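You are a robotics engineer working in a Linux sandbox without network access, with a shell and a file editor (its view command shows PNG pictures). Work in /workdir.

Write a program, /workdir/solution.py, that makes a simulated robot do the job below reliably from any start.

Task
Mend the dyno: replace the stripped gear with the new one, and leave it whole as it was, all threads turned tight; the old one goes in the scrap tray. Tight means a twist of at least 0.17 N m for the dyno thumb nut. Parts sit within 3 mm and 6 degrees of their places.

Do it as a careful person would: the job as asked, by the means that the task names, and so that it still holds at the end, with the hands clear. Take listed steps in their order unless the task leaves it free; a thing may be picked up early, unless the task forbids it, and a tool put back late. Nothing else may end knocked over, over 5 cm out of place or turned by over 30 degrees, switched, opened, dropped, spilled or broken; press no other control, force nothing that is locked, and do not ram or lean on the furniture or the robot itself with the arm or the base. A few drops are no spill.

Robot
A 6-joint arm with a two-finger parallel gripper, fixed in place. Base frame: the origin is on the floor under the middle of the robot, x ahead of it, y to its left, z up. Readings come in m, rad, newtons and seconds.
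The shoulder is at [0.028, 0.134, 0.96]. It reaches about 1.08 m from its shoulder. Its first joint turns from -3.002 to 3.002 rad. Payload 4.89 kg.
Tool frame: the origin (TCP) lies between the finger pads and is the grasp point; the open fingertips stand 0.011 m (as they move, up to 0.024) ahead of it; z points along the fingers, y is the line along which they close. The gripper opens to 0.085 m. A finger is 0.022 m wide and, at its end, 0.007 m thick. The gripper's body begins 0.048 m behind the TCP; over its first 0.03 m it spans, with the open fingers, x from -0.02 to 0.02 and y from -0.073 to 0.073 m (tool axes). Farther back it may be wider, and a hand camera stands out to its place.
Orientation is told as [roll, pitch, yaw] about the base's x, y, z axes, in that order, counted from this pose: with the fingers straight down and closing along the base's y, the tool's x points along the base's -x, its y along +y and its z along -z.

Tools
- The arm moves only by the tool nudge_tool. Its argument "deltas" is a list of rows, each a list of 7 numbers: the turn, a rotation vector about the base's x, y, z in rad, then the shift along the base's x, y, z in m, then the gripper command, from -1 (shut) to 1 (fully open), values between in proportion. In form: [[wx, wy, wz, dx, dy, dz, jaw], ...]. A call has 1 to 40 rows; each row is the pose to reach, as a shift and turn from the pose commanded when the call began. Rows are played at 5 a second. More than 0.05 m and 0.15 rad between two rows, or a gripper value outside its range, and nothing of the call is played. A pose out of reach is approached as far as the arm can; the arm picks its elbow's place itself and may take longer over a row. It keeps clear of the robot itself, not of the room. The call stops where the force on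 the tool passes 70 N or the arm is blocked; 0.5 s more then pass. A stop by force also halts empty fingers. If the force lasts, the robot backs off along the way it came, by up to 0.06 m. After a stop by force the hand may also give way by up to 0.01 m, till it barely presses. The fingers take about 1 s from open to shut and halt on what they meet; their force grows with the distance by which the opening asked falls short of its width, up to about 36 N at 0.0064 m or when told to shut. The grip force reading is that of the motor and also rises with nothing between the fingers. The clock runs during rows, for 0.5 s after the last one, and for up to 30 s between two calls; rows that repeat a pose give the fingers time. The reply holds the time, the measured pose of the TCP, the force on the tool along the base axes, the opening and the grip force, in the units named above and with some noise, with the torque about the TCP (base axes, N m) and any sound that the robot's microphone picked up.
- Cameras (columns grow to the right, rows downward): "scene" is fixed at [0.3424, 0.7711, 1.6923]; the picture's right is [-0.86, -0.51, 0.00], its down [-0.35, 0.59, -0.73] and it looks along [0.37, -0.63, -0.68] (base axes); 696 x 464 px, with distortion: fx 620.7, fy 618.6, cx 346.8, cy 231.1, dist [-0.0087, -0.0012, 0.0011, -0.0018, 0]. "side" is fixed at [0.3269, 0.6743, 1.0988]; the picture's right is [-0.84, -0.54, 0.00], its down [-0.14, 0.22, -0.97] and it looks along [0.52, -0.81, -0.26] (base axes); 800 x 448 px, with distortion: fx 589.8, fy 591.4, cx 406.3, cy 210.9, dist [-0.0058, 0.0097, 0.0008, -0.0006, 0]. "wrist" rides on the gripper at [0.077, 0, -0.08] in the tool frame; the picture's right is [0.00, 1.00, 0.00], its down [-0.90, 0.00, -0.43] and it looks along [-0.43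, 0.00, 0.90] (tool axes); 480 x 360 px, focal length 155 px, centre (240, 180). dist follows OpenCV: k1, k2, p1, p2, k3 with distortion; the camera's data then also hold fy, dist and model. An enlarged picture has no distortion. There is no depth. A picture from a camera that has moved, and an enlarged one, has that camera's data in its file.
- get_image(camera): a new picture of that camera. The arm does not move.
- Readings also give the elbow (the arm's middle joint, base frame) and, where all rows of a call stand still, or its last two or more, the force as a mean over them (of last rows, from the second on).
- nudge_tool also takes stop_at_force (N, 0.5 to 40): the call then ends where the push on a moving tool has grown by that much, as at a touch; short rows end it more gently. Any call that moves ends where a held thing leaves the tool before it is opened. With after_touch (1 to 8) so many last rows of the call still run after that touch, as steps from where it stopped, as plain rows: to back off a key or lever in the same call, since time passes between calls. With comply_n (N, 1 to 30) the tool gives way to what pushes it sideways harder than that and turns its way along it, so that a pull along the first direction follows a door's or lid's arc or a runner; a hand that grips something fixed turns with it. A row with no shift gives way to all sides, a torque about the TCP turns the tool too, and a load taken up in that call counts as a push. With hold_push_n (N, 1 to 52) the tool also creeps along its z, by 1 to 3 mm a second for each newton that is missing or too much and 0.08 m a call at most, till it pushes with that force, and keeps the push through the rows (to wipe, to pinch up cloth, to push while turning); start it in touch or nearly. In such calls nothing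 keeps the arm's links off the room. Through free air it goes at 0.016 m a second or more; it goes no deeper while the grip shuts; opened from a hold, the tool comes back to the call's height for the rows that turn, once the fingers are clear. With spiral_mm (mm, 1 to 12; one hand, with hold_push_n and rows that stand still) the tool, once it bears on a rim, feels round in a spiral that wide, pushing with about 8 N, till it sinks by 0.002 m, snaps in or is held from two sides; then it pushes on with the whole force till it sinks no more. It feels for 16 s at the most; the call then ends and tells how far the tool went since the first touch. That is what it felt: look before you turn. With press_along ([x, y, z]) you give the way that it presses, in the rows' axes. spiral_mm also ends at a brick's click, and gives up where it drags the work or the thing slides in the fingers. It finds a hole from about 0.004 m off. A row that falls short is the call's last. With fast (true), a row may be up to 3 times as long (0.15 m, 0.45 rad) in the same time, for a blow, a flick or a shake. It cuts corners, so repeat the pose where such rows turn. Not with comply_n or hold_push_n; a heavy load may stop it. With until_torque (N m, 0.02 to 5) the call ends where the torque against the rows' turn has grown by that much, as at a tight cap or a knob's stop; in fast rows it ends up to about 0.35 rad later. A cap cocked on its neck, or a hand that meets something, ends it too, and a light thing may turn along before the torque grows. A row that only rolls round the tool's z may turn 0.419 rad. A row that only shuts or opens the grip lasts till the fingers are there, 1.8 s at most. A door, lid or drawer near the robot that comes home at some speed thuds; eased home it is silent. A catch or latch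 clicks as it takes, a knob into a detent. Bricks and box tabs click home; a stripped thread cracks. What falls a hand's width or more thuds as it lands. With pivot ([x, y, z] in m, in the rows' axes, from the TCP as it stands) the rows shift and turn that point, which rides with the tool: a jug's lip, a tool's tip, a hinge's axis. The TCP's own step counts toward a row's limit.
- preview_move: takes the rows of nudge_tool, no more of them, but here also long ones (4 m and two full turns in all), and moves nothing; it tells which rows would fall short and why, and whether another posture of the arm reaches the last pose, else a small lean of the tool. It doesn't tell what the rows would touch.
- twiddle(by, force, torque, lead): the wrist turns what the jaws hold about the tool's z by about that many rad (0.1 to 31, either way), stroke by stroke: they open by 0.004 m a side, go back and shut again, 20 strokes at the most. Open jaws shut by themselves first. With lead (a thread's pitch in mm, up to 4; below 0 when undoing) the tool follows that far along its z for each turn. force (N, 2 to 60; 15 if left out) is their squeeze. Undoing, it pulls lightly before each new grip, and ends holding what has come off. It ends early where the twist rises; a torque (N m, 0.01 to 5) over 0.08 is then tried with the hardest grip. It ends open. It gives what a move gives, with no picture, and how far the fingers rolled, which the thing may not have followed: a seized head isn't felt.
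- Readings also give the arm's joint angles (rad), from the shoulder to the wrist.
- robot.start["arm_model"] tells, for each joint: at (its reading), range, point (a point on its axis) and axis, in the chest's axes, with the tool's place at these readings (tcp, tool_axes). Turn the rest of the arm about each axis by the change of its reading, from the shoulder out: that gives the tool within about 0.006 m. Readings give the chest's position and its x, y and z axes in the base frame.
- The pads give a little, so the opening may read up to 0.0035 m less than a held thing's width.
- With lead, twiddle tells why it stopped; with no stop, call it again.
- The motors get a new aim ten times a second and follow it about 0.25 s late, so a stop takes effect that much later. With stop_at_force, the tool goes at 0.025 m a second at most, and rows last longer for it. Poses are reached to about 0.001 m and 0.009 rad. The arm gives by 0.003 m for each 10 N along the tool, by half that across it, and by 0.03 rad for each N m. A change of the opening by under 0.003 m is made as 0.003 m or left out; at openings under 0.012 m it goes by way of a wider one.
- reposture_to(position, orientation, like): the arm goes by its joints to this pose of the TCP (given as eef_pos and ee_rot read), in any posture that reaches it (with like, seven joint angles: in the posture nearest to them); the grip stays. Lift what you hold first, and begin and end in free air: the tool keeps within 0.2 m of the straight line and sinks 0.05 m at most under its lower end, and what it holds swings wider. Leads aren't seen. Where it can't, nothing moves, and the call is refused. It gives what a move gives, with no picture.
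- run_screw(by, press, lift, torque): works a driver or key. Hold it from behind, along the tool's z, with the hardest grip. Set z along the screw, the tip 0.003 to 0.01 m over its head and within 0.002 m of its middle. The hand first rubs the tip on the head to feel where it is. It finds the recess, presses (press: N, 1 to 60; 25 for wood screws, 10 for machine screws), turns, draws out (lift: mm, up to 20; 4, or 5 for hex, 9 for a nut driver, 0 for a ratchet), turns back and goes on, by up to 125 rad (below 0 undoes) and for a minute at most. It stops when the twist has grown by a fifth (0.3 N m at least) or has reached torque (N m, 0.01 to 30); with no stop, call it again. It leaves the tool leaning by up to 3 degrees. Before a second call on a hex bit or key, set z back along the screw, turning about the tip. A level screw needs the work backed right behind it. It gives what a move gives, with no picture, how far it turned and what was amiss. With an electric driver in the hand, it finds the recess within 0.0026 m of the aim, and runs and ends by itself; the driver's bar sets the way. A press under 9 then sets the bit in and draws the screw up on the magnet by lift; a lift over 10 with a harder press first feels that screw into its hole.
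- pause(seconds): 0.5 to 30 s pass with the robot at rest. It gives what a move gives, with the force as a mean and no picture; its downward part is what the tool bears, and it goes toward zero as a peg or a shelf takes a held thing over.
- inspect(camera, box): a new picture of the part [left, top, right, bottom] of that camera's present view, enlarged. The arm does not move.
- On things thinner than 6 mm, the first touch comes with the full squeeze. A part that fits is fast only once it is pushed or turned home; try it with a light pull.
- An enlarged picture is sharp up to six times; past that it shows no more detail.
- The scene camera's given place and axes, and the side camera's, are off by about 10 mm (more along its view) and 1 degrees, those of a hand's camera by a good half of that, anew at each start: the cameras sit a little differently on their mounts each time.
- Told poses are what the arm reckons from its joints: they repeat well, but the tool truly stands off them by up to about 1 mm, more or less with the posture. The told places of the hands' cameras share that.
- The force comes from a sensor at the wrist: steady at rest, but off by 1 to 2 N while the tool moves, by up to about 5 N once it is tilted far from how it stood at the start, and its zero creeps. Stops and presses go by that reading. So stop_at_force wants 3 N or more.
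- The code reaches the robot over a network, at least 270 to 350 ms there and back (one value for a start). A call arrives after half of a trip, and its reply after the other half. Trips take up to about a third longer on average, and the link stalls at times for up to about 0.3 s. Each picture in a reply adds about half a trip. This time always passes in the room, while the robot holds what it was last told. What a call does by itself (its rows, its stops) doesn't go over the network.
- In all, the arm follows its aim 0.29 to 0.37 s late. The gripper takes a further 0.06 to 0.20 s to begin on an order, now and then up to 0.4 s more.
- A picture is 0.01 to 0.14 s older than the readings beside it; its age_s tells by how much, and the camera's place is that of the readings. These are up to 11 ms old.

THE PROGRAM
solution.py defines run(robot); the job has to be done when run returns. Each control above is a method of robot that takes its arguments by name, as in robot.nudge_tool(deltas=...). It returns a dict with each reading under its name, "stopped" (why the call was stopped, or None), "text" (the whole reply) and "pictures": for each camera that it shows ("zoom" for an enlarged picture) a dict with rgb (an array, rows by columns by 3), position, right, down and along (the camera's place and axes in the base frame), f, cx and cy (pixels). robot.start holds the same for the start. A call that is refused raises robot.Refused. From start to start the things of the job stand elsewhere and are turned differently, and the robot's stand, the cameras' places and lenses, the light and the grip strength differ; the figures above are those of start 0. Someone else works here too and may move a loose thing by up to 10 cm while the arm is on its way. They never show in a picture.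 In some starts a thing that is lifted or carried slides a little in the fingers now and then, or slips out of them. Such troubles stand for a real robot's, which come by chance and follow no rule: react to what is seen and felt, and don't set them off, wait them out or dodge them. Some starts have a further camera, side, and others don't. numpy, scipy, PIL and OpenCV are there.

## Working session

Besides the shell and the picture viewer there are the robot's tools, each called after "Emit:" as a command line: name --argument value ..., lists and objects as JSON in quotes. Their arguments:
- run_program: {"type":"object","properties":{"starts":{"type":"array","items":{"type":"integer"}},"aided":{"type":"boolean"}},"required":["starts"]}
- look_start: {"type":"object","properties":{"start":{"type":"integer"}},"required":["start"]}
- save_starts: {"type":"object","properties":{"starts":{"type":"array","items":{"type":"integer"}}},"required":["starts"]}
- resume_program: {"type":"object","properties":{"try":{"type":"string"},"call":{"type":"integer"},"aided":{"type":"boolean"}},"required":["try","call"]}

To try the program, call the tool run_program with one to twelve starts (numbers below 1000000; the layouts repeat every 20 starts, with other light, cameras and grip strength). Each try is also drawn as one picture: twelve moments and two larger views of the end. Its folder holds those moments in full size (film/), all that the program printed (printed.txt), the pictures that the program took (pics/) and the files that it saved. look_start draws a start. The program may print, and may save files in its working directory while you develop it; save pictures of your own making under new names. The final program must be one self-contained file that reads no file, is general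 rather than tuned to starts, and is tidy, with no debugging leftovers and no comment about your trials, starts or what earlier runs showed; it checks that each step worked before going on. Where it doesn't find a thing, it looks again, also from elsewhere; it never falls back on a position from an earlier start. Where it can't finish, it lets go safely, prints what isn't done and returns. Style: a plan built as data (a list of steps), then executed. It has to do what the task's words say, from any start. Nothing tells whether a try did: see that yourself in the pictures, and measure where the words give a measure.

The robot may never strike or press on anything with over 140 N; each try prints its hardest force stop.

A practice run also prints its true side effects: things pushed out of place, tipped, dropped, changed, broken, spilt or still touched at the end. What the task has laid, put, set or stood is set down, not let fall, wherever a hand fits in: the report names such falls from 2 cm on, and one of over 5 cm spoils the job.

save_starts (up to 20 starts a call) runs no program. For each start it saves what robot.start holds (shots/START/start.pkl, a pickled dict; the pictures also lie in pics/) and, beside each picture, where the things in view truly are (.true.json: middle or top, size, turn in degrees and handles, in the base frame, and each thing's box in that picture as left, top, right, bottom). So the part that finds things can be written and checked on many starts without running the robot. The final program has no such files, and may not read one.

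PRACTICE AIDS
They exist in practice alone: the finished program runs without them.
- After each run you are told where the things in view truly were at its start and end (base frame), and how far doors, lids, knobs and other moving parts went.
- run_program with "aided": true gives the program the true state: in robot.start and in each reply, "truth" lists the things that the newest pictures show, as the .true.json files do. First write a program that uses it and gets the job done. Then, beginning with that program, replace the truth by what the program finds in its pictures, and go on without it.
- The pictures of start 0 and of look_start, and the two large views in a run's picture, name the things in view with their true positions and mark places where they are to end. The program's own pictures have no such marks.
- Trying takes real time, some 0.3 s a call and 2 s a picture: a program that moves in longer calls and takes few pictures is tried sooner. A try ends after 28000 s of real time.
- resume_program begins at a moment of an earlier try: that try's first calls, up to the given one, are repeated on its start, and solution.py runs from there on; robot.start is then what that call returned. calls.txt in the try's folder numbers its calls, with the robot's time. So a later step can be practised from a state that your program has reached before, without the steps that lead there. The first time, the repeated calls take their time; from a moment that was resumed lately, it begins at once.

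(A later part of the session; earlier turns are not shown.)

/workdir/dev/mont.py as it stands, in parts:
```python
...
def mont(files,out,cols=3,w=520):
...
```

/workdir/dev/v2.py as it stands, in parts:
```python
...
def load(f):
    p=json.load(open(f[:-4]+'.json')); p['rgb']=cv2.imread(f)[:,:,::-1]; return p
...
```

View /workdir/dev/a.jpg

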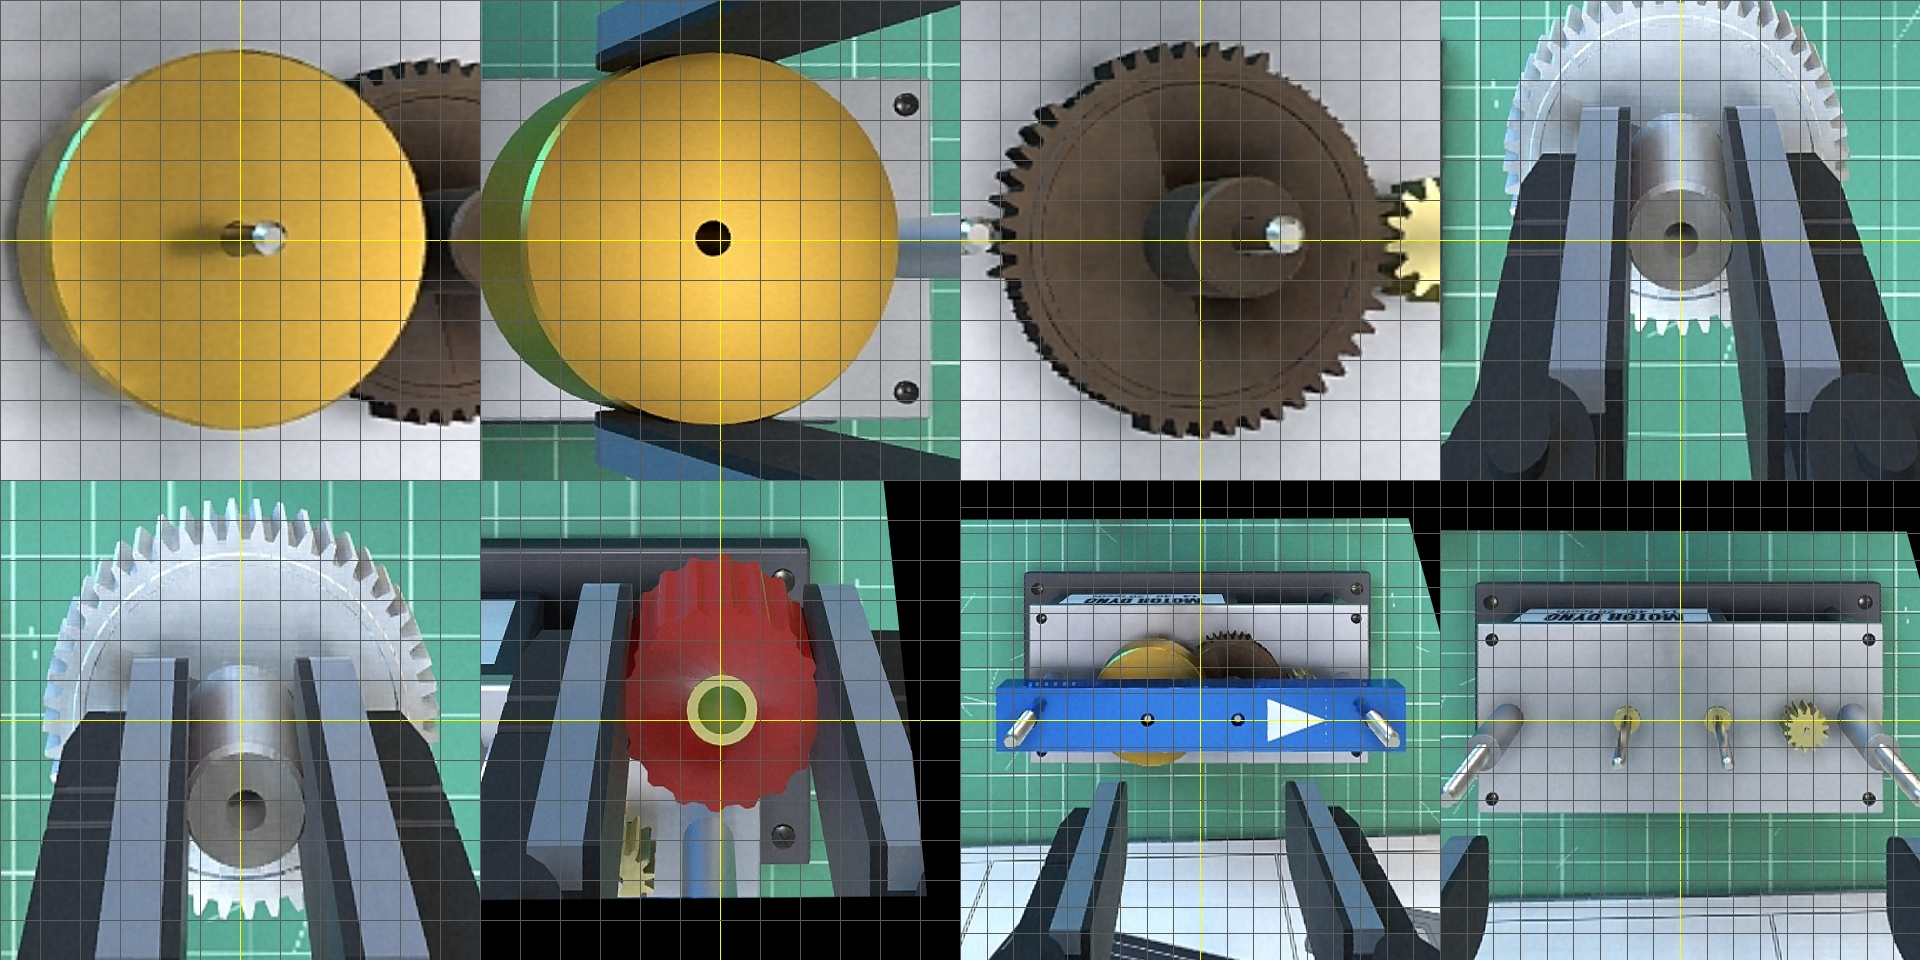

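```bash
cd /workdir; ls; ls dev runs; cat dev/xlib.py
```

```text
dev
pics
runs
shots
solution.py
start0
dev:
a.jpg
b.jpg
m_scene0.jpg
m_scene1.jpg
m_side0.jpg
m_side1.jpg
m_wrist0.jpg
m_wrist1.jpg
mont.py
t1.py
v1.py
v2.py
x1.py
x2.py
x3.py
x4.py
x5.py
x6.py
x7.py
x8.py
x9.py
xlib.py

runs:
002_start0
003_start0
004_start0
005_start0
006_start0
007_start0
008_start0
009_start0
010_start0
011_start0
012_start0
012_start1
012_start2
012_start3
012_start4
012_start5
012_start6
012_start7
012_start8
012_start9
013_start15
014_start0
014_start19
014_start2
014_start7
014_start9
import numpy as np, pickle
from scipy.spatial.transform import Rotation as Rot
def proj(p,X):
    d=np.array(X)-np.array(p['position'])
    z=d@np.array(p['along'])
    return p['cx']+p['f']*(d@np.array(p['right']))/z, p['cy']+p['f']*(d@np.array(p['down']))/z
SKIP=('joint angles','elbow','chest','joints allow')
def short(r):
    t=' '.join(l for l in r['text'].split('\n') if not l.startswith(SKIP))
    for a,b in (('ee_rot','rot'),('wrist_force','F'),('gripper_width','w'),('finger_force','ff'),('eef_pos','p'),('time','t'),('torque','T'),('mean force','mF'),(', ',','),(': ',':'),('the force on the tool changed by as much as was asked; the commanded pose now lies on the row\'s line,as far along as the tool got','TOUCH')): t=t.replace(a,b)
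    return t
class A:
    def __init__(s,robot):
        s.robot=robot; s.r=robot.start; s.w=s.r['gripper_width']; s.log=[]
        s.pics={}; s.sync()
    def note(s,tag,r,show=True):
        if 'eef_pos' in r: s.r=r
        if show: print(tag,'|',short(r))
        return r
    @property
    def pos(s): return np.array(s.r['eef_pos'])
    @property
    def rot(s): return Rot.from_euler('xyz',s.r['ee_rot'])
    def jaw(s): return float(np.clip(s.w/0.085*2-1,-1,1))
    def sync(s): s.c=s.pos; s.cr=s.rot
    def go(s,t,yaw=None,w=None,step=0.03,hold=1,show=True,pitch=0,roll=0,**kw):
        if w is not None: s.w=w
        t=np.array(t,float); d=t-s.c
        R=s.cr if yaw is None else Rot.from_euler('xyz',[roll,pitch,yaw])
        rv=(R*s.cr.inv()).as_rotvec()
        n=int(max(1,np.ceil(np.linalg.norm(d)/step),np.ceil(np.linalg.norm(rv)/0.13)))
        rows=[[*(rv*(i+1)/n),*(d*(i+1)/n),s.jaw()] for i in range(n)]
        rows+=[rows[-1]]*hold
        r=s.note('go %s'%np.round(t,4),s.robot.nudge_tool(deltas=[[float(x) for x in q] for q in rows],**kw),show)
        if r['stopped']:
            if 'measured one' in r['stopped']: s.sync()
            else:
                u=d/np.linalg.norm(d); s.c=s.c+u*((s.pos-s.c)@u)
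        else: s.c=t; s.cr=R
        return r
    def rel(s,d,step=0.03,hold=0,show=True,**kw):
        return s.go(s.c+d,None,step=step,hold=hold,show=show,**kw)
    def err(s,tag=''): print(tag,'err',np.round(1000*(s.pos-s.c),1),np.round(1000*(s.rot*s.cr.inv()).as_rotvec()))
    def spiral(s,n=8,mm=4):
        r=s.note('spiral',s.robot.nudge_tool(deltas=[[0,0,0,0,0,0,s.jaw()]]*3,hold_push_n=n,spiral_mm=mm)); s.sync(); return r
    def twiddle(s,**kw):
        r=s.note('twiddle %s'%kw,s.robot.twiddle(**kw)); s.sync(); s.w=r['gripper_width'] if r['finger_force']<5 else 0; return r
    def grip(s,w,show=True):
        s.w=w
        return s.note('grip %.3f'%w,s.robot.nudge_tool(deltas=[[0,0,0,0,0,0,s.jaw()]]*3),show)
    def zoom(s,cam,X,half):
        p=s.pics.get(cam) if cam!='wrist' else None
        if p is None: p=s.pics[cam]=s.robot.get_image(camera=cam)['pictures'][cam]
        u,v=proj(p,X); H,W=p['rgb'].shape[:2]
        hh=half*H/W
        u=np.clip(u,half,W-half); v=np.clip(v,hh,H-hh)
        r=s.robot.inspect(camera=cam,box=[int(u-half),int(v-hh),int(u+half),int(v+hh)])
        return r
    def truth(s,names=None):
        r=s.robot.get_image(camera='scene')
        for t in r.get('truth',[]):
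            if names is None or any(n in t['name'] for n in names): print('    T',t['name'],t.get('centre'),t['yaw'],t.get('tilt'),t.get('foot_top_z'))
        return r.get('truth')
```

```bash
cd /workdir; cat dev/v1.py; cat dev/v2.py; cat dev/x9.py; cat dev/mont.py
```

```text
import numpy as np, cv2, pickle, glob, sys
from scipy.spatial.transform import Rotation as Rot
from scipy.optimize import least_squares
sys.path.insert(0,'dev')
from mont import mont
class View:
    def __init__(s,p):
        s.rgb=p['rgb'].astype(np.float32); s.R0=np.array([p['right'],p['down'],p['along']],float); s.p0=np.array(p['position'],float)
        u,_,vt=np.linalg.svd(s.R0); s.R0=u@vt
        s.f,s.c=p['f'],np.array([p['cx'],p['cy']]); s.set(np.zeros(8))
    def set(s,m):
        s.R=Rot.from_rotvec(m[3:6]).as_matrix()@s.R0; s.p=s.p0+s.R0.T@m[:3]; s.k=1+m[6]; s.o=m[7]-0.5
    def project(s,X):
        d=(X-s.p)@s.R.T
        return s.c+s.o+s.k*s.f*d[...,:2]/d[...,2:]
    def sample(s,X):
        uv=s.project(X).astype(np.float32)
        return cv2.remap(s.rgb,uv[...,0],uv[...,1],cv2.INTER_LINEAR)
def grid(c,half,res):
    a=np.arange(-half,half+res/2,res); x,y=np.meshgrid(a,a,indexing='ij')
    return np.stack([x,y,0*x],-1)+c
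def red(im): return (im[...,0]-im[...,1])/(im[...,0]+im[...,1]+20)
def ring(v,c):
    res=0.00025; G=grid(c,0.032,res); im=v.sample(G); r=np.clip(red(im),0,0.35)
    k=np.linalg.norm(grid(np.zeros(3),0.011,res),axis=-1); A=((k>0.0053)&(k<0.0105)); B=k<0.004
    sc=cv2.filter2D(r,-1,(A/A.sum()-B/B.sum()).astype(np.float32))
    c=G[np.unravel_index(sc.argmax(),sc.shape)]
    for it in range(2):
        th=np.linspace(0,2*np.pi,48,endpoint=False); n=np.stack([np.cos(th),np.sin(th),0*th],-1); rr=np.arange(0.003,0.0065,0.00005)
        pr=red(v.sample(c+n[:,None]*rr[None,:,None])); g=np.gradient(cv2.GaussianBlur(pr,(0,1),5,0),axis=1)
        e=rr[g.argmax(1)]
        s=least_squares(lambda q:(n[:,:2]@q[:2]+q[2]-e)*1e3,[0,0,0.0045],loss='cauchy',f_scale=0.1)
        c=c+[*s.x[:2],0]
    return v.project(c),sc.max(),s.x[2],np.median(abs(s.fun))
if __name__=='__main__':
  for f in sorted(glob.glob('runs/01[34]*/data.pkl')):
    d=pickle.load(open(f,'rb')); V=[View(p) for p in d['views']]
    D=d['T']['bearing bridge']; ztop=d['touch'][2]-0.0238+0.084
    def nuts(q): 
        e=np.array([np.cos(q[2]),np.sin(q[2]),0]); return np.array([[q[0],q[1],ztop]])+np.array([[0.065],[-0.065]])*e
    for free in (6,8):
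      x=np.r_[D[0],D[1],np.pi/2,np.zeros(8)]
      for it in range(2):
        for v in V: v.set(x[3:])
        obs=[[ring(v,c) for c in nuts(x)] for v in V]
        def res(q):
            q=np.r_[q,np.zeros(11-len(q))]; out=[]
            for v,o in zip(V,obs):
                v.set(q[3:]); N=nuts(q)
                for c,oo in zip(N,o): out+=list((v.project(c)-oo[0])/v.f*np.linalg.norm(c-v.p)*1e3)
            return np.r_[out,q[3:6]/0.005*0.1,q[6:9]/0.01*0.1,q[9]/0.02*.1,q[10]*0.1]
        s=least_squares(res,x[:3+free]); x=np.r_[s.x,np.zeros(8-free)]
      print(f[5:16],'dyno',np.round((x[:2]-D[:2])*1e3,2),round((x[2]-np.pi/2)*1e3,1),'t',np.round(x[3:6]*1e3,1),'r',np.round(x[6:9]*1e3,1),np.round(x[9:],4),'rms %.3f'%np.sqrt(np.mean(s.fun[:24]**2)),'score %.2f r %.2f'%(min(o[1] for oo in obs for o in oo),1e3*np.mean([o[2] for oo in obs for o in oo])))
    cov=np.linalg.inv(s.jac[:,:9].T@s.jac[:,:9])*0.1**2; print('   sd',np.round(np.sqrt(np.diag(cov))*1e3,2))
from v1 import *
import json
def load(f):
    p=json.load(open(f[:-4]+'.json')); p['rgb']=cv2.imread(f)[:,:,::-1]; return p
M0=np.array([-4.2,-2.2,2.4,-2.6,8.8,3.9,0,0])*1e-3
def prof(v,c,r0,r1,a0=0,a1=360):
    th=np.radians(np.linspace(a0,a1,120)); n=np.stack([np.cos(th),np.sin(th),0*th],-1); rr=np.arange(r0,r1,0.00005)
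    pr=v.sample(np.array(c)+n[:,None]*rr[None,:,None]); g=np.linalg.norm(np.gradient(cv2.GaussianBlur(pr,(0,1),2,0),axis=1),axis=-1).mean(0)
    pk=[i for i in range(1,len(g)-1) if g[i]>g[i-1] and g[i]>=g[i+1] and g[i]>0.2*g.max()]
    return [(round(rr[i]*1e3,2),round(float(g[i]),1)) for i in pk]
if __name__=='__main__':
  ims=[]
  for f,c,h in (('runs/005_start0/pics/144_zoom.png',[0.8143,0.0752,0.802],0.03),('runs/005_start0/pics/150_zoom.png',[0.8145,0.0752,0.8414],0.03),
              ('runs/005_start0/pics/162_zoom.png',[0.8143,0.1092,0.789],0.03),('runs/007_start0/pics/190_zoom.png',[0.7263,0.2526,0.8565],0.03),
              ('runs/007_start0/pics/190_zoom.png',[0.7263,0.2526,0.8435],0.03),
              ('runs/010_start0/pics/408_zoom.png',[0.7195,0.16,0.857],0.03),
              ('runs/005_start0/pics/121_zoom.png',[0.8143,0.0952,0.811],0.09),('runs/005_start0/pics/177_zoom.png',[0.8143,0.0952,0.782],0.09)):
    v=View(load(f)); v.set(M0)
    im=v.sample(grid(np.array(c),h,h/240)).astype(np.uint8)[:,:,::-1].copy()
    st=40 if h<0.05 else 80/3
    for k in np.arange(0,481,st): 
        k=int(round(k)); cv2.line(im,(k,0),(k,480),(0,255,255) if k==240 else (90,90,90),1); cv2.line(im,(0,k),(480,k),(0,255,255) if k==240 else (90,90,90),1)
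    ims.append(im[:480,:480])
    if h<0.05: print(f,prof(v,c,0.001,0.028))
  cv2.imwrite('dev/a.jpg',np.vstack([np.hstack(ims[:4]),np.hstack(ims[4:])]))
def run(robot):
    a=A(robot); a.w=0.085
    H=np.pi/2
    T={t['name']:np.array(t.get('centre',t.get('top'))) for t in robot.start['truth']}
    D=T['bearing bridge'].copy(); D[2]=0.74
    data={'T':T,'views':[],'wide':[],'start':robot.start['pictures']}
    def wide():
        r=robot.get_image(camera='wrist'); p=r['pictures']['wrist']; p['eef']=a.r['eef_pos']; p['rot']=a.r['ee_rot']; return p
    a.go([D[0]-0.12,D[1],1.06],0,show=False)
    for dy in (0.0,-0.2,0.2):
        a.go([D[0]-0.08,D[1]+dy,1.0],0,show=False); data['wide'].append(wide())
    for (x,y,h,yaw) in ((-0.01,0,0.15,0),(-0.02,0.04,0.19,H/2),(0,0.06,0.17,H),(-0.04,0,0.22,0),(-0.02,-0.04,0.19,-H/2),(0,-0.06,0.17,-H)):
        a.go(D+[x,y,h],yaw,show=False)
        p=wide()
        pts=np.array([proj(p,D+[sx*0.05,sy*0.10,z]) for sx in (-1,1) for sy in (-1,1) for z in (0.0,0.06)])
        lo=np.clip(pts.min(0),0,[480,360]); hi=np.clip(pts.max(0),0,[480,360])
        r=robot.inspect(camera='wrist',box=[int(lo[0]),int(lo[1]),int(hi[0]),int(hi[1])])
        z=r['pictures']['zoom']; z['wide']=p
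        data['views'].append(z)
    G=T['new gear']
    a.go([G[0],G[1],0.9],0,show=False)
    a.go([G[0],G[1],0.83],0,w=0.06,show=False)
    data['gear']=a.zoom('wrist',G,40)['pictures']['zoom']
    a.go([G[0],G[1],0.9],0,show=False)
    G=T['scrap tray inside'] if 'scrap tray inside' in T else T['scrap tray']
    a.go([G[0]-0.03,G[1],0.9],0,w=0.014,show=False)
    data['tray']=wide()
    a.go([D[0]-0.1,D[1]-0.06,0.9],0,w=0.0,show=False)
    a.go([D[0]-0.1,D[1]-0.06,0.78],0,show=False)
    a.rel([0,0,-0.03],step=0.001,stop_at_force=4)
    data['touch']=a.pos
    a.rel([0,0,0.03],show=False)
    pickle.dump(data,open('data.pkl','wb'))
import sys,cv2,numpy as np
def mont(files,out,cols=3,w=520):
    ims=[]
    for f in files:
        im=cv2.imread(f) if isinstance(f,str) else f
        h=int(w*0.75)
        s=min(w/im.shape[1],h/im.shape[0])
        im=cv2.resize(im,None,fx=s,fy=s,interpolation=cv2.INTER_AREA if s<1 else cv2.INTER_CUBIC)
        c=np.zeros((h,w,3),np.uint8); c[:im.shape[0],:im.shape[1]]=im[:h,:w]
        if isinstance(f,str): cv2.putText(c,f.split('/')[-1][:-4],(3,16),0,0.55,(0,255,255),2)
        ims.append(c)
    while len(ims)%cols: ims.append(ims[0]*0)
    cv2.imwrite(out,np.vstack([np.hstack(ims[i:i+cols]) for i in range(0,len(ims),cols)]))
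if __name__=='__main__':
    mont(sys.argv[3:],'/workdir/dev/a.jpg',int(sys.argv[1]),int(sys.argv[2]))
```

View /workdir/dev/m_scene0.jpg

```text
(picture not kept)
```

```bash
cd /workdir; python3 dev/v2.py; python3 -c "
import json
for t in json.load(open('shots/0/pics/000_scene.true.json')): print(t)
" 2>&1 | cut -c1-400; ls shots/0 shots/0/pics
```

```text
runs/005_start0/pics/144_zoom.png [(np.float64(1.6), 5.0), (np.float64(2.1), 6.8), (np.float64(2.45), 7.6), (np.float64(3.0), 2.6), (np.float64(23.15), 10.8), (np.float64(23.6), 8.4), (np.float64(24.4), 4.3)]
runs/005_start0/pics/150_zoom.png [(np.float64(1.4), 14.8), (np.float64(1.8), 8.4), (np.float64(3.05), 9.0), (np.float64(22.9), 4.8), (np.float64(23.25), 4.2), (np.float64(24.15), 4.2), (np.float64(25.05), 4.3), (np.float64(27.7), 3.1)]
runs/005_start0/pics/162_zoom.png [(np.float64(7.2), 2.4), (np.float64(8.3), 2.0), (np.float64(8.75), 1.7), (np.float64(19.7), 3.3), (np.float64(21.0), 2.0), (np.float64(21.35), 1.6), (np.float64(23.0), 5.2), (np.float64(23.9), 4.7), (np.float64(24.8), 7.8), (np.float64(25.8), 2.2), (np.float64(26.3), 2.3), (np.float64(26.5), 2.3)]
runs/007_start0/pics/190_zoom.png [(np.float64(2.25), 12.1), (np.float64(6.35), 14.3), (np.float64(7.25), 5.3), (np.float64(7.55), 6.1), (np.float64(8.1), 3.4), (np.float64(8.65), 3.9), (np.float64(10.0), 4.3), (np.float64(10.55), 3.6), (np.float64(15.55), 4.0), (np.float64(15.8), 4.4), (np.float64(21.0), 3.8), (np.float64(25.7), 3.5)]
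runs/007_start0/pics/190_zoom.png [(np.float64(1.2), 1.2), (np.float64(1.85), 1.9), (np.float64(2.2), 1.7), (np.float64(2.75), 2.0), (np.float64(3.7), 1.8), (np.float64(4.05), 3.3), (np.float64(4.75), 1.9), (np.float64(5.4), 1.6), (np.float64(5.75), 1.5), (np.float64(6.0), 1.7), (np.float64(6.15), 1.6), (np.float64(6.5), 2.5), (np.float64(6.95), 4.6), (np.float64(7.7), 1.5), (np.float64(8.25), 2.0), (np.float64(8.65), 3.7), (np.float64(10.0), 3.6), (np.float64(10.9), 2.3), (np.float64(11.45), 1.7), (np.float64(12.1), 1.6), (np.float64(12.35), 1.3), (np.float64(12.7), 1.1), (np.float64(13.05), 1.1), (np.float64(13.5), 1.2), (np.float64(13.75), 1.1), (np.float64(14.45), 2.1), (np.float64(14.75), 1.6), (np.float64(15.45), 1.7), (np.float64(15.75), 1.9), (np.float64(16.1), 1.9), (np.float64(16.35), 1.6), (np.float64(16.55), 1.6), (np.float64(16.8), 1.7), (np.float64(17.3), 1.8), (np.float64(17.7), 1.8), (np.float64(17.95), 1.8), (np.float64(18.15), 1.8), (np.float64(18.4), 2.1), (np.float64(19.45), 5.3), (np.float64(19.9), 4.4), (np.float64(20.65), 5.2), (np.float64(21.0), 4.5), (np.float64(21.6), 1.8), (np.float64(22.75), 4.9), (np.float64(23.25), 2.6), (np.float64(23.45), 3.0), (np.float64(24.05), 2.8), (np.float64(24.85), 5.3), (np.float64(25.3), 2.9), (np.float64(25.55), 3.0), (np.float64(25.75), 2.8), (np.float64(25.9), 2.8), (np.float64(26.4), 2.7), (np.float64(26.95), 2.3), (np.float64(27.5), 2.2)]
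runs/010_start0/pics/408_zoom.png [(np.float64(1.8), 6.3), (np.float64(2.55), 2.9), (np.float64(3.15), 10.7), (np.float64(3.85), 6.0), (np.float64(4.2), 6.8), (np.float64(4.75), 2.9), (np.float64(5.35), 2.8), (np.float64(5.6), 4.1), (np.float64(10.8), 2.5), (np.float64(11.2), 3.2), (np.float64(11.6), 2.9), (np.float64(15.0), 2.9), (np.float64(15.35), 2.3), (np.float64(15.8), 2.2), (np.float64(16.25), 2.9), (np.float64(17.6), 2.3), (np.float64(20.55), 3.0), (np.float64(20.9), 2.7), (np.float64(21.5), 3.8), (np.float64(21.65), 3.6), (np.float64(22.2), 3.9), (np.float64(22.55), 3.4), (np.float64(22.9), 3.4), (np.float64(23.2), 2.6), (np.float64(23.45), 3.1), (np.float64(23.75), 3.1), (np.float64(24.1), 2.4), (np.float64(25.25), 2.6), (np.float64(25.5), 2.8), (np.float64(26.7), 2.2)]
time_s
things
shots/0:
pics
start.pkl

shots/0/pics:
000_scene.json
000_scene.png
000_scene.true.json
000_side.json
000_side.png
000_side.true.json
000_wrist.json
000_wrist.png
000_wrist.true.json
```

View /workdir/dev/a.jpg

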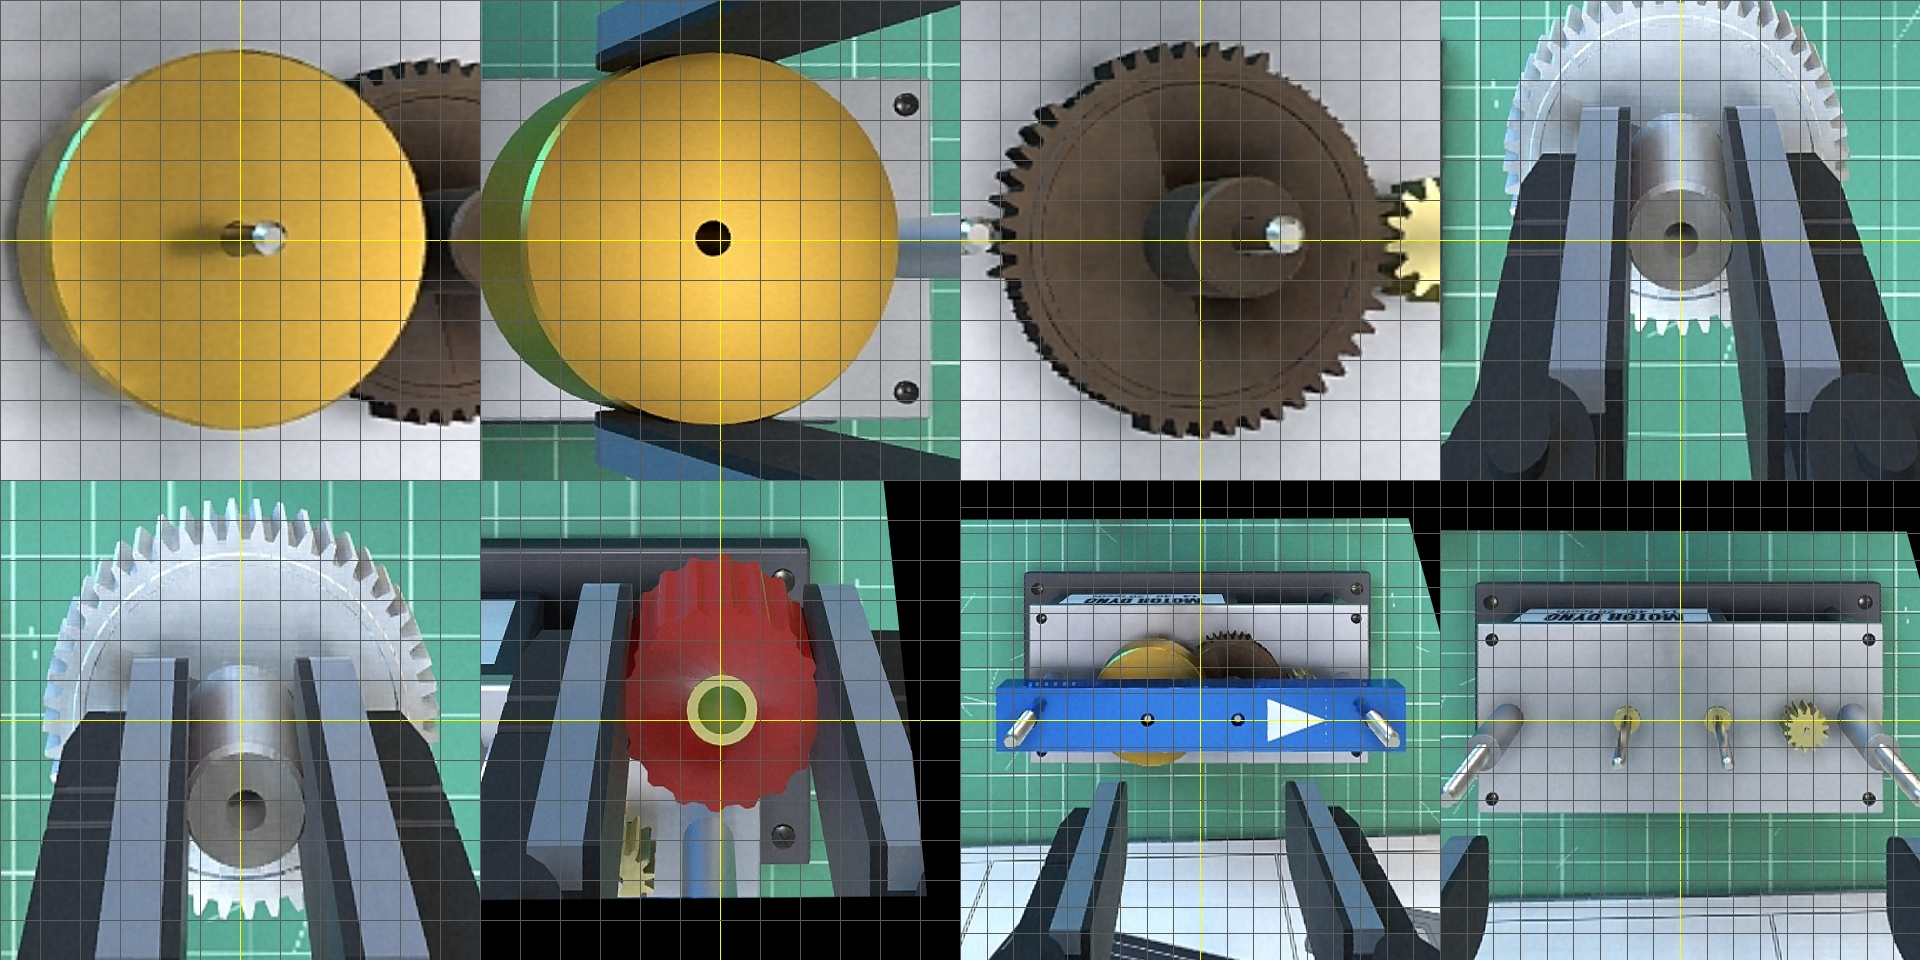

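```bash
cd /workdir; cat > dev/v3.py <<'E'
from v1 import *
import json
for s in range(20):
    st=pickle.load(open(f'shots/{s}/start.pkl','rb'))
    T={t['name']:t for t in json.load(open(f'shots/{s}/pics/000_scene.true.json'))['things']}
    if s==0: print(list(T)); print(st['pictures']['wrist'].keys()); print({k:v for k,v in st['pictures']['wrist'].items() if k!='rgb'})
    p=st['pictures']['wrist']; im=p['rgb'].astype(float)
    g=(im[...,1]-im[...,0])/(im[...,1]+im[...,0]+20); m=(g>0.15)&(im[...,1]>im[...,2]*0.95)&(im[...,1]>50)
    mat=np.median(im[m],0)
    R=Rot.from_euler('xyz',st['ee_rot']).as_matrix()@np.diag([-1,1,-1])
    r=(im[...,0]-im[...,1])/(im[...,1]+im[...,0]+20)
    rd=np.median(im[r>0.35],0) if (r>0.35).any() else 0
    print(s,list(st['pictures']),'mat',mat,np.round(mat/mat[1],2),'red',rd,'cam',np.round(R.T@(np.array(p['position'])-st['eef_pos']),4),np.round(R.T@np.array(p['along']),3),round(p['f'],1),p['rgb'].shape[:2],p.get('dist'))
E
python3 dev/v3.py; cat runs/010_start0/printed.txt | cut -c1-330 | tail -32
```

```text
['new gear', 'brass flywheel', 'bearing bridge', 'dyno thumb nut', 'stripped gear', 'scrap tray inside']
dict_keys(['position', 'right', 'down', 'along', 'f', 'cx', 'cy', 'age_s', 'rgb'])
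{'position': array([0.4219, 0.2435, 1.1231]), 'right': array([0.0014, 1.    , 0.0016]), 'down': array([ 0.9027, -0.0019,  0.4305]), 'along': array([ 4.305e-01,  9.000e-04, -9.027e-01]), 'f': 155.1, 'cx': 240.0, 'cy': 180.0, 'age_s': 0.046}
0 ['scene', 'wrist', 'side'] mat [ 96. 174. 155.] [0.55 1.   0.89] red [169.5  45.   43. ] cam [ 0.0777 -0.0004 -0.0794] [-0.43   0.001  0.903] 155.1 (360, 480) None
1 ['scene', 'wrist', 'side'] mat [ 73. 135. 108.] [0.54 1.   0.8 ] red [146.  44.  39.] cam [ 0.0771 -0.0009 -0.0796] [-0.431  0.001  0.902] 155.1 (360, 480) None
2 ['scene', 'wrist', 'side'] mat [ 87.  146.5 122. ] [0.59 1.   0.83] red [180.  55.  49.] cam [ 0.0772 -0.0001 -0.0794] [-0.431  0.     0.902] 155.1 (360, 480) None
3 ['scene', 'wrist', 'side'] mat [ 88. 160. 143.] [0.55 1.   0.89] red [170.  57.  57.] cam [ 0.0771 -0.0003 -0.0794] [-0.43   0.001  0.903] 155.1 (360, 480) None
4 ['scene', 'wrist', 'side'] mat [101. 196. 180.] [0.52 1.   0.92] red [187.  60.  60.] cam [ 0.0772  0.0006 -0.0793] [-0.428 -0.001  0.904] 155.1 (360, 480) None
5 ['scene', 'wrist', 'side'] mat [ 99. 176. 139.] [0.56 1.   0.79] red [204.   59.   49.5] cam [ 0.0768  0.0004 -0.0799] [-0.43  -0.     0.903] 155.1 (360, 480) None
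6 ['scene', 'wrist', 'side'] mat [ 59. 116.  99.] [0.51 1.   0.85] red [120.  31.  30.] cam [ 0.0765  0.0003 -0.0796] [-0.43  -0.     0.903] 155.1 (360, 480) None
7 ['scene', 'wrist', 'side'] mat [ 82. 154. 132.] [0.53 1.   0.86] red [160.  42.  37.] cam [ 0.0765 -0.0005 -0.0794] [-0.429 -0.     0.903] 155.1 (360, 480) None
8 ['scene', 'wrist', 'side'] mat [ 77. 133. 113.] [0.58 1.   0.85] red [143.  37.  34.] cam [ 0.0772  0.0004 -0.0797] [-0.43   0.001  0.903] 155.1 (360, 480) None
9 ['scene', 'wrist', 'side'] mat [ 86. 150. 133.] [0.57 1.   0.89] red [141.  40.  39.] cam [ 0.0771 -0.0005 -0.0791] [-0.43  -0.002  0.903] 155.1 (360, 480) None
10 ['scene', 'wrist', 'side'] mat [ 72. 137. 113.] [0.53 1.   0.82] red [135.  36.  32.] cam [ 0.0764 -0.0004 -0.0795] [-0.43   0.     0.903] 155.1 (360, 480) None
11 ['scene', 'wrist', 'side'] mat [ 88. 150. 117.] [0.59 1.   0.78] red [164.5  39.   31. ] cam [ 0.0763  0.0003 -0.0794] [-0.43   0.     0.903] 155.1 (360, 480) None
12 ['scene', 'wrist', 'side'] mat [ 77. 145. 125.] [0.53 1.   0.86] red [146.  42.  39.] cam [ 0.0775  0.0005 -0.0791] [-0.431  0.001  0.902] 155.1 (360, 480) None
13 ['scene', 'wrist', 'side'] mat [ 77. 142. 119.] [0.54 1.   0.84] red [155.  40.  38.] cam [ 0.0771 -0.0007 -0.0794] [-0.431 -0.001  0.902] 155.1 (360, 480) None
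14 ['scene', 'wrist', 'side'] mat [ 67. 125. 109.] [0.54 1.   0.87] red [149.  54.  51.] cam [ 0.0775  0.0002 -0.0793] [-0.43  -0.     0.903] 155.1 (360, 480) None
15 ['scene', 'wrist', 'side'] mat [ 96. 161. 131.] [0.6  1.   0.81] red [178.  45.  37.] cam [ 0.0776 -0.0003 -0.0795] [-0.43  -0.002  0.903] 155.1 (360, 480) None
16 ['scene', 'wrist', 'side'] mat [ 77. 145. 123.] [0.53 1.   0.85] red [159.  58.  53.] cam [ 0.0768 -0.0006 -0.08  ] [-0.43   0.002  0.902] 155.1 (360, 480) None
17 ['scene', 'wrist', 'side'] mat [ 85. 159. 138.] [0.53 1.   0.87] red [173.  46.  41.] cam [ 0.0773  0.0007 -0.0793] [-0.431 -0.     0.902] 155.1 (360, 480) None
18 ['scene', 'wrist', 'side'] mat [ 73. 134. 117.] [0.54 1.   0.87] red [146.  38.  36.] cam [ 0.0776  0.0002 -0.0796] [-0.43  -0.     0.903] 155.1 (360, 480) None
19 ['scene', 'wrist', 'side'] mat [ 70. 117.  96.] [0.6  1.   0.82] red [134.  49.  46.] cam [ 0.0761 -0.0001 -0.0795] [-0.43  -0.     0.903] 155.1 (360, 480) None
twiddle {'by': 6.28, 'lead': 1.0, 'torque': 0.28, 'force': 15} | t:1446.0 p:[0.8144,0.1593,0.8409] rot:[0.035,-0.005,-0.337] F:[-1.1,-0.4,-0.3] mF:[-1.12,-0.48,-0.16] T:[0.08,-0.16,0.01] w:0.0381 ff:0.0 fingers rolled:0.14 strokes:2 stopped:the twist at the wrist rose to the T asked for
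    T dyno thumb nut [0.815, 0.16, 0.818] -110.0 0 [0.811, 0.824]
    T dyno thumb nut [0.72, 0.03, 0.746] -132.0 0 [0.74, 0.753]
 err [ 0.6 -0.4 -0.4] [ 3. -3. -5.]
grip 0.000 | t:1455.7 p:[0.7206,0.0296,0.7653] rot:[0.003,-0.003,-0.005] F:[-1.0,-0.8,0.3] mF:[-1.09,-0.76,0.2] T:[0.12,-0.16,0.02] w:0.0256 ff:36.1
go [0.8165 0.031  0.834 ] | t:1465.0 p:[0.8165,0.0306,0.8489] rot:[0.003,-0.003,-0.005] F:[-2.1,-1.1,-0.4] T:[0.07,-0.19,0.03] w:0.0256 ff:35.9 stopped in row 9:TOUCH
    T dyno thumb nut [0.815, 0.16, 0.818] -110.0 0 [0.811, 0.824]
    T dyno thumb nut [0.816, 0.031, 0.83] -132.0 1 [0.824, 0.837]
spiral | t:1472.3 p:[0.8159,0.03,0.8428] rot:[0.004,-0.017,-0.014] F:[-0.6,-0.3,1.0] mF:[-2.41,-1.64,6.7] T:[0.06,-0.21,0.02] w:0.0256 ff:36.0 the tool went since the first touch:[-0.0004,0.0,0.0] stopped in row 3:it sank and bears again,or is held from two sides; the commanded pose is now the measured one
    T dyno thumb nut [0.815, 0.16, 0.818] -110.0 0 [0.811, 0.824]
    T dyno thumb nut [0.815, 0.03, 0.824] -132.0 0 [0.817, 0.83]
twiddle {'by': 6.28, 'lead': 1.0, 'torque': 0.28, 'force': 15} | t:1503.1 p:[0.8145,0.0297,0.8421] rot:[0.008,-0.026,-0.014] F:[-1.1,-0.5,-0.4] mF:[-0.98,-0.48,-0.43] T:[0.09,-0.16,0.01] w:0.0384 ff:0.1 fingers rolled:6.283 strokes:4
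    T dyno thumb nut [0.815, 0.16, 0.818] -110.0 0 [0.811, 0.824]
    T dyno thumb nut [0.815, 0.03, 0.823] -131.0 0 [0.816, 0.829]
twiddle {'by': 6.28, 'lead': 1.0, 'torque': 0.28, 'force': 15} | t:1534.4 p:[0.8147,0.0296,0.8409] rot:[0.025,-0.021,-0.007] F:[-1.0,-0.5,-0.5] mF:[-1.33,-0.52,-0.48] T:[0.08,-0.18,0.01] w:0.0384 ff:0.1 fingers rolled:6.283 strokes:4
    T dyno thumb nut [0.815, 0.16, 0.818] -110.0 0 [0.811, 0.824]
    T dyno thumb nut [0.815, 0.03, 0.822] -129.0 0 [0.815, 0.828]
twiddle {'by': 6.28, 'lead': 1.0, 'torque': 0.28, 'force': 15} | t:1565.1 p:[0.8146,0.0293,0.8405] rot:[0.038,-0.016,0.002] F:[-1.2,-0.5,-0.1] mF:[-1.23,-0.41,0.0] T:[0.09,-0.19,0.0] w:0.0384 ff:0.1 fingers rolled:6.283 strokes:4
    T dyno thumb nut [0.815, 0.16, 0.818] -110.0 0 [0.811, 0.824]
    T dyno thumb nut [0.815, 0.03, 0.821] -125.0 0 [0.814, 0.827]
twiddle {'by': 6.28, 'lead': 1.0, 'torque': 0.28, 'force': 15} | t:1597.4 p:[0.8144,0.0293,0.8401] rot:[0.037,-0.017,0.002] F:[-1.4,-0.5,-0.1] mF:[-1.28,-0.08,-0.16] T:[0.09,-0.23,0.01] w:0.0381 ff:0.0 fingers rolled:6.283 strokes:4
    T dyno thumb nut [0.815, 0.16, 0.818] -110.0 0 [0.811, 0.824]
    T dyno thumb nut [0.815, 0.03, 0.82] -121.0 0 [0.813, 0.826]
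twiddle {'by': 6.28, 'lead': 1.0, 'torque': 0.28, 'force': 15} | t:1628.2 p:[0.814,0.0292,0.8393] rot:[0.051,-0.021,0.01] F:[-1.2,-0.3,-0.2] mF:[-1.08,-0.22,-0.11] T:[0.06,-0.19,0.01] w:0.0381 ff:0.2 fingers rolled:6.283 strokes:4
    T dyno thumb nut [0.815, 0.16, 0.818] -110.0 0 [0.811, 0.824]
    T dyno thumb nut [0.815, 0.03, 0.819] -120.0 0 [0.812, 0.825]
twiddle {'by': 6.28, 'lead': 1.0, 'torque': 0.28, 'force': 15} | t:1658.8 p:[0.8142,0.0286,0.8388] rot:[0.063,-0.012,0.01] F:[-0.8,0.3,-0.1] mF:[-1.08,0.23,-0.1] T:[-0.05,-0.13,0.01] w:0.0381 ff:0.0 fingers rolled:6.283 strokes:4
    T dyno thumb nut [0.815, 0.16, 0.818] -110.0 0 [0.811, 0.824]
    T dyno thumb nut [0.815, 0.03, 0.818] -120.0 0 [0.811, 0.824]
twiddle {'by': 6.28, 'lead': 1.0, 'torque': 0.28, 'force': 15} | t:1673.6 p:[0.8143,0.0291,0.839] rot:[0.047,0.019,-0.57] F:[-1.3,-0.2,0.3] mF:[-1.23,-0.15,0.21] T:[0.04,-0.19,0.0] w:0.0381 ff:0.0 fingers rolled:0.314 strokes:2 stopped:the twist at the wrist rose to the T asked for
    T dyno thumb nut [0.815, 0.16, 0.818] -110.0 0 [0.811, 0.824]
    T dyno thumb nut [0.815, 0.03, 0.818] -153.0 0 [0.811, 0.824]
```

```bash
cd /workdir; cat > dev/v4.py <<'E'
from v1 import *
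ims=[]
for f in sorted(glob.glob('runs/01[34]*/data.pkl')):
    d=pickle.load(open(f,'rb'))
    for p in d['wide'][1:]+[d['gear'],d['tray']]: ims.append(p['rgb'][:,:,::-1].copy())
mont(ims,'dev/a.jpg',4,400)
E
python3 dev/v4.py
```

```text
(no output)
```

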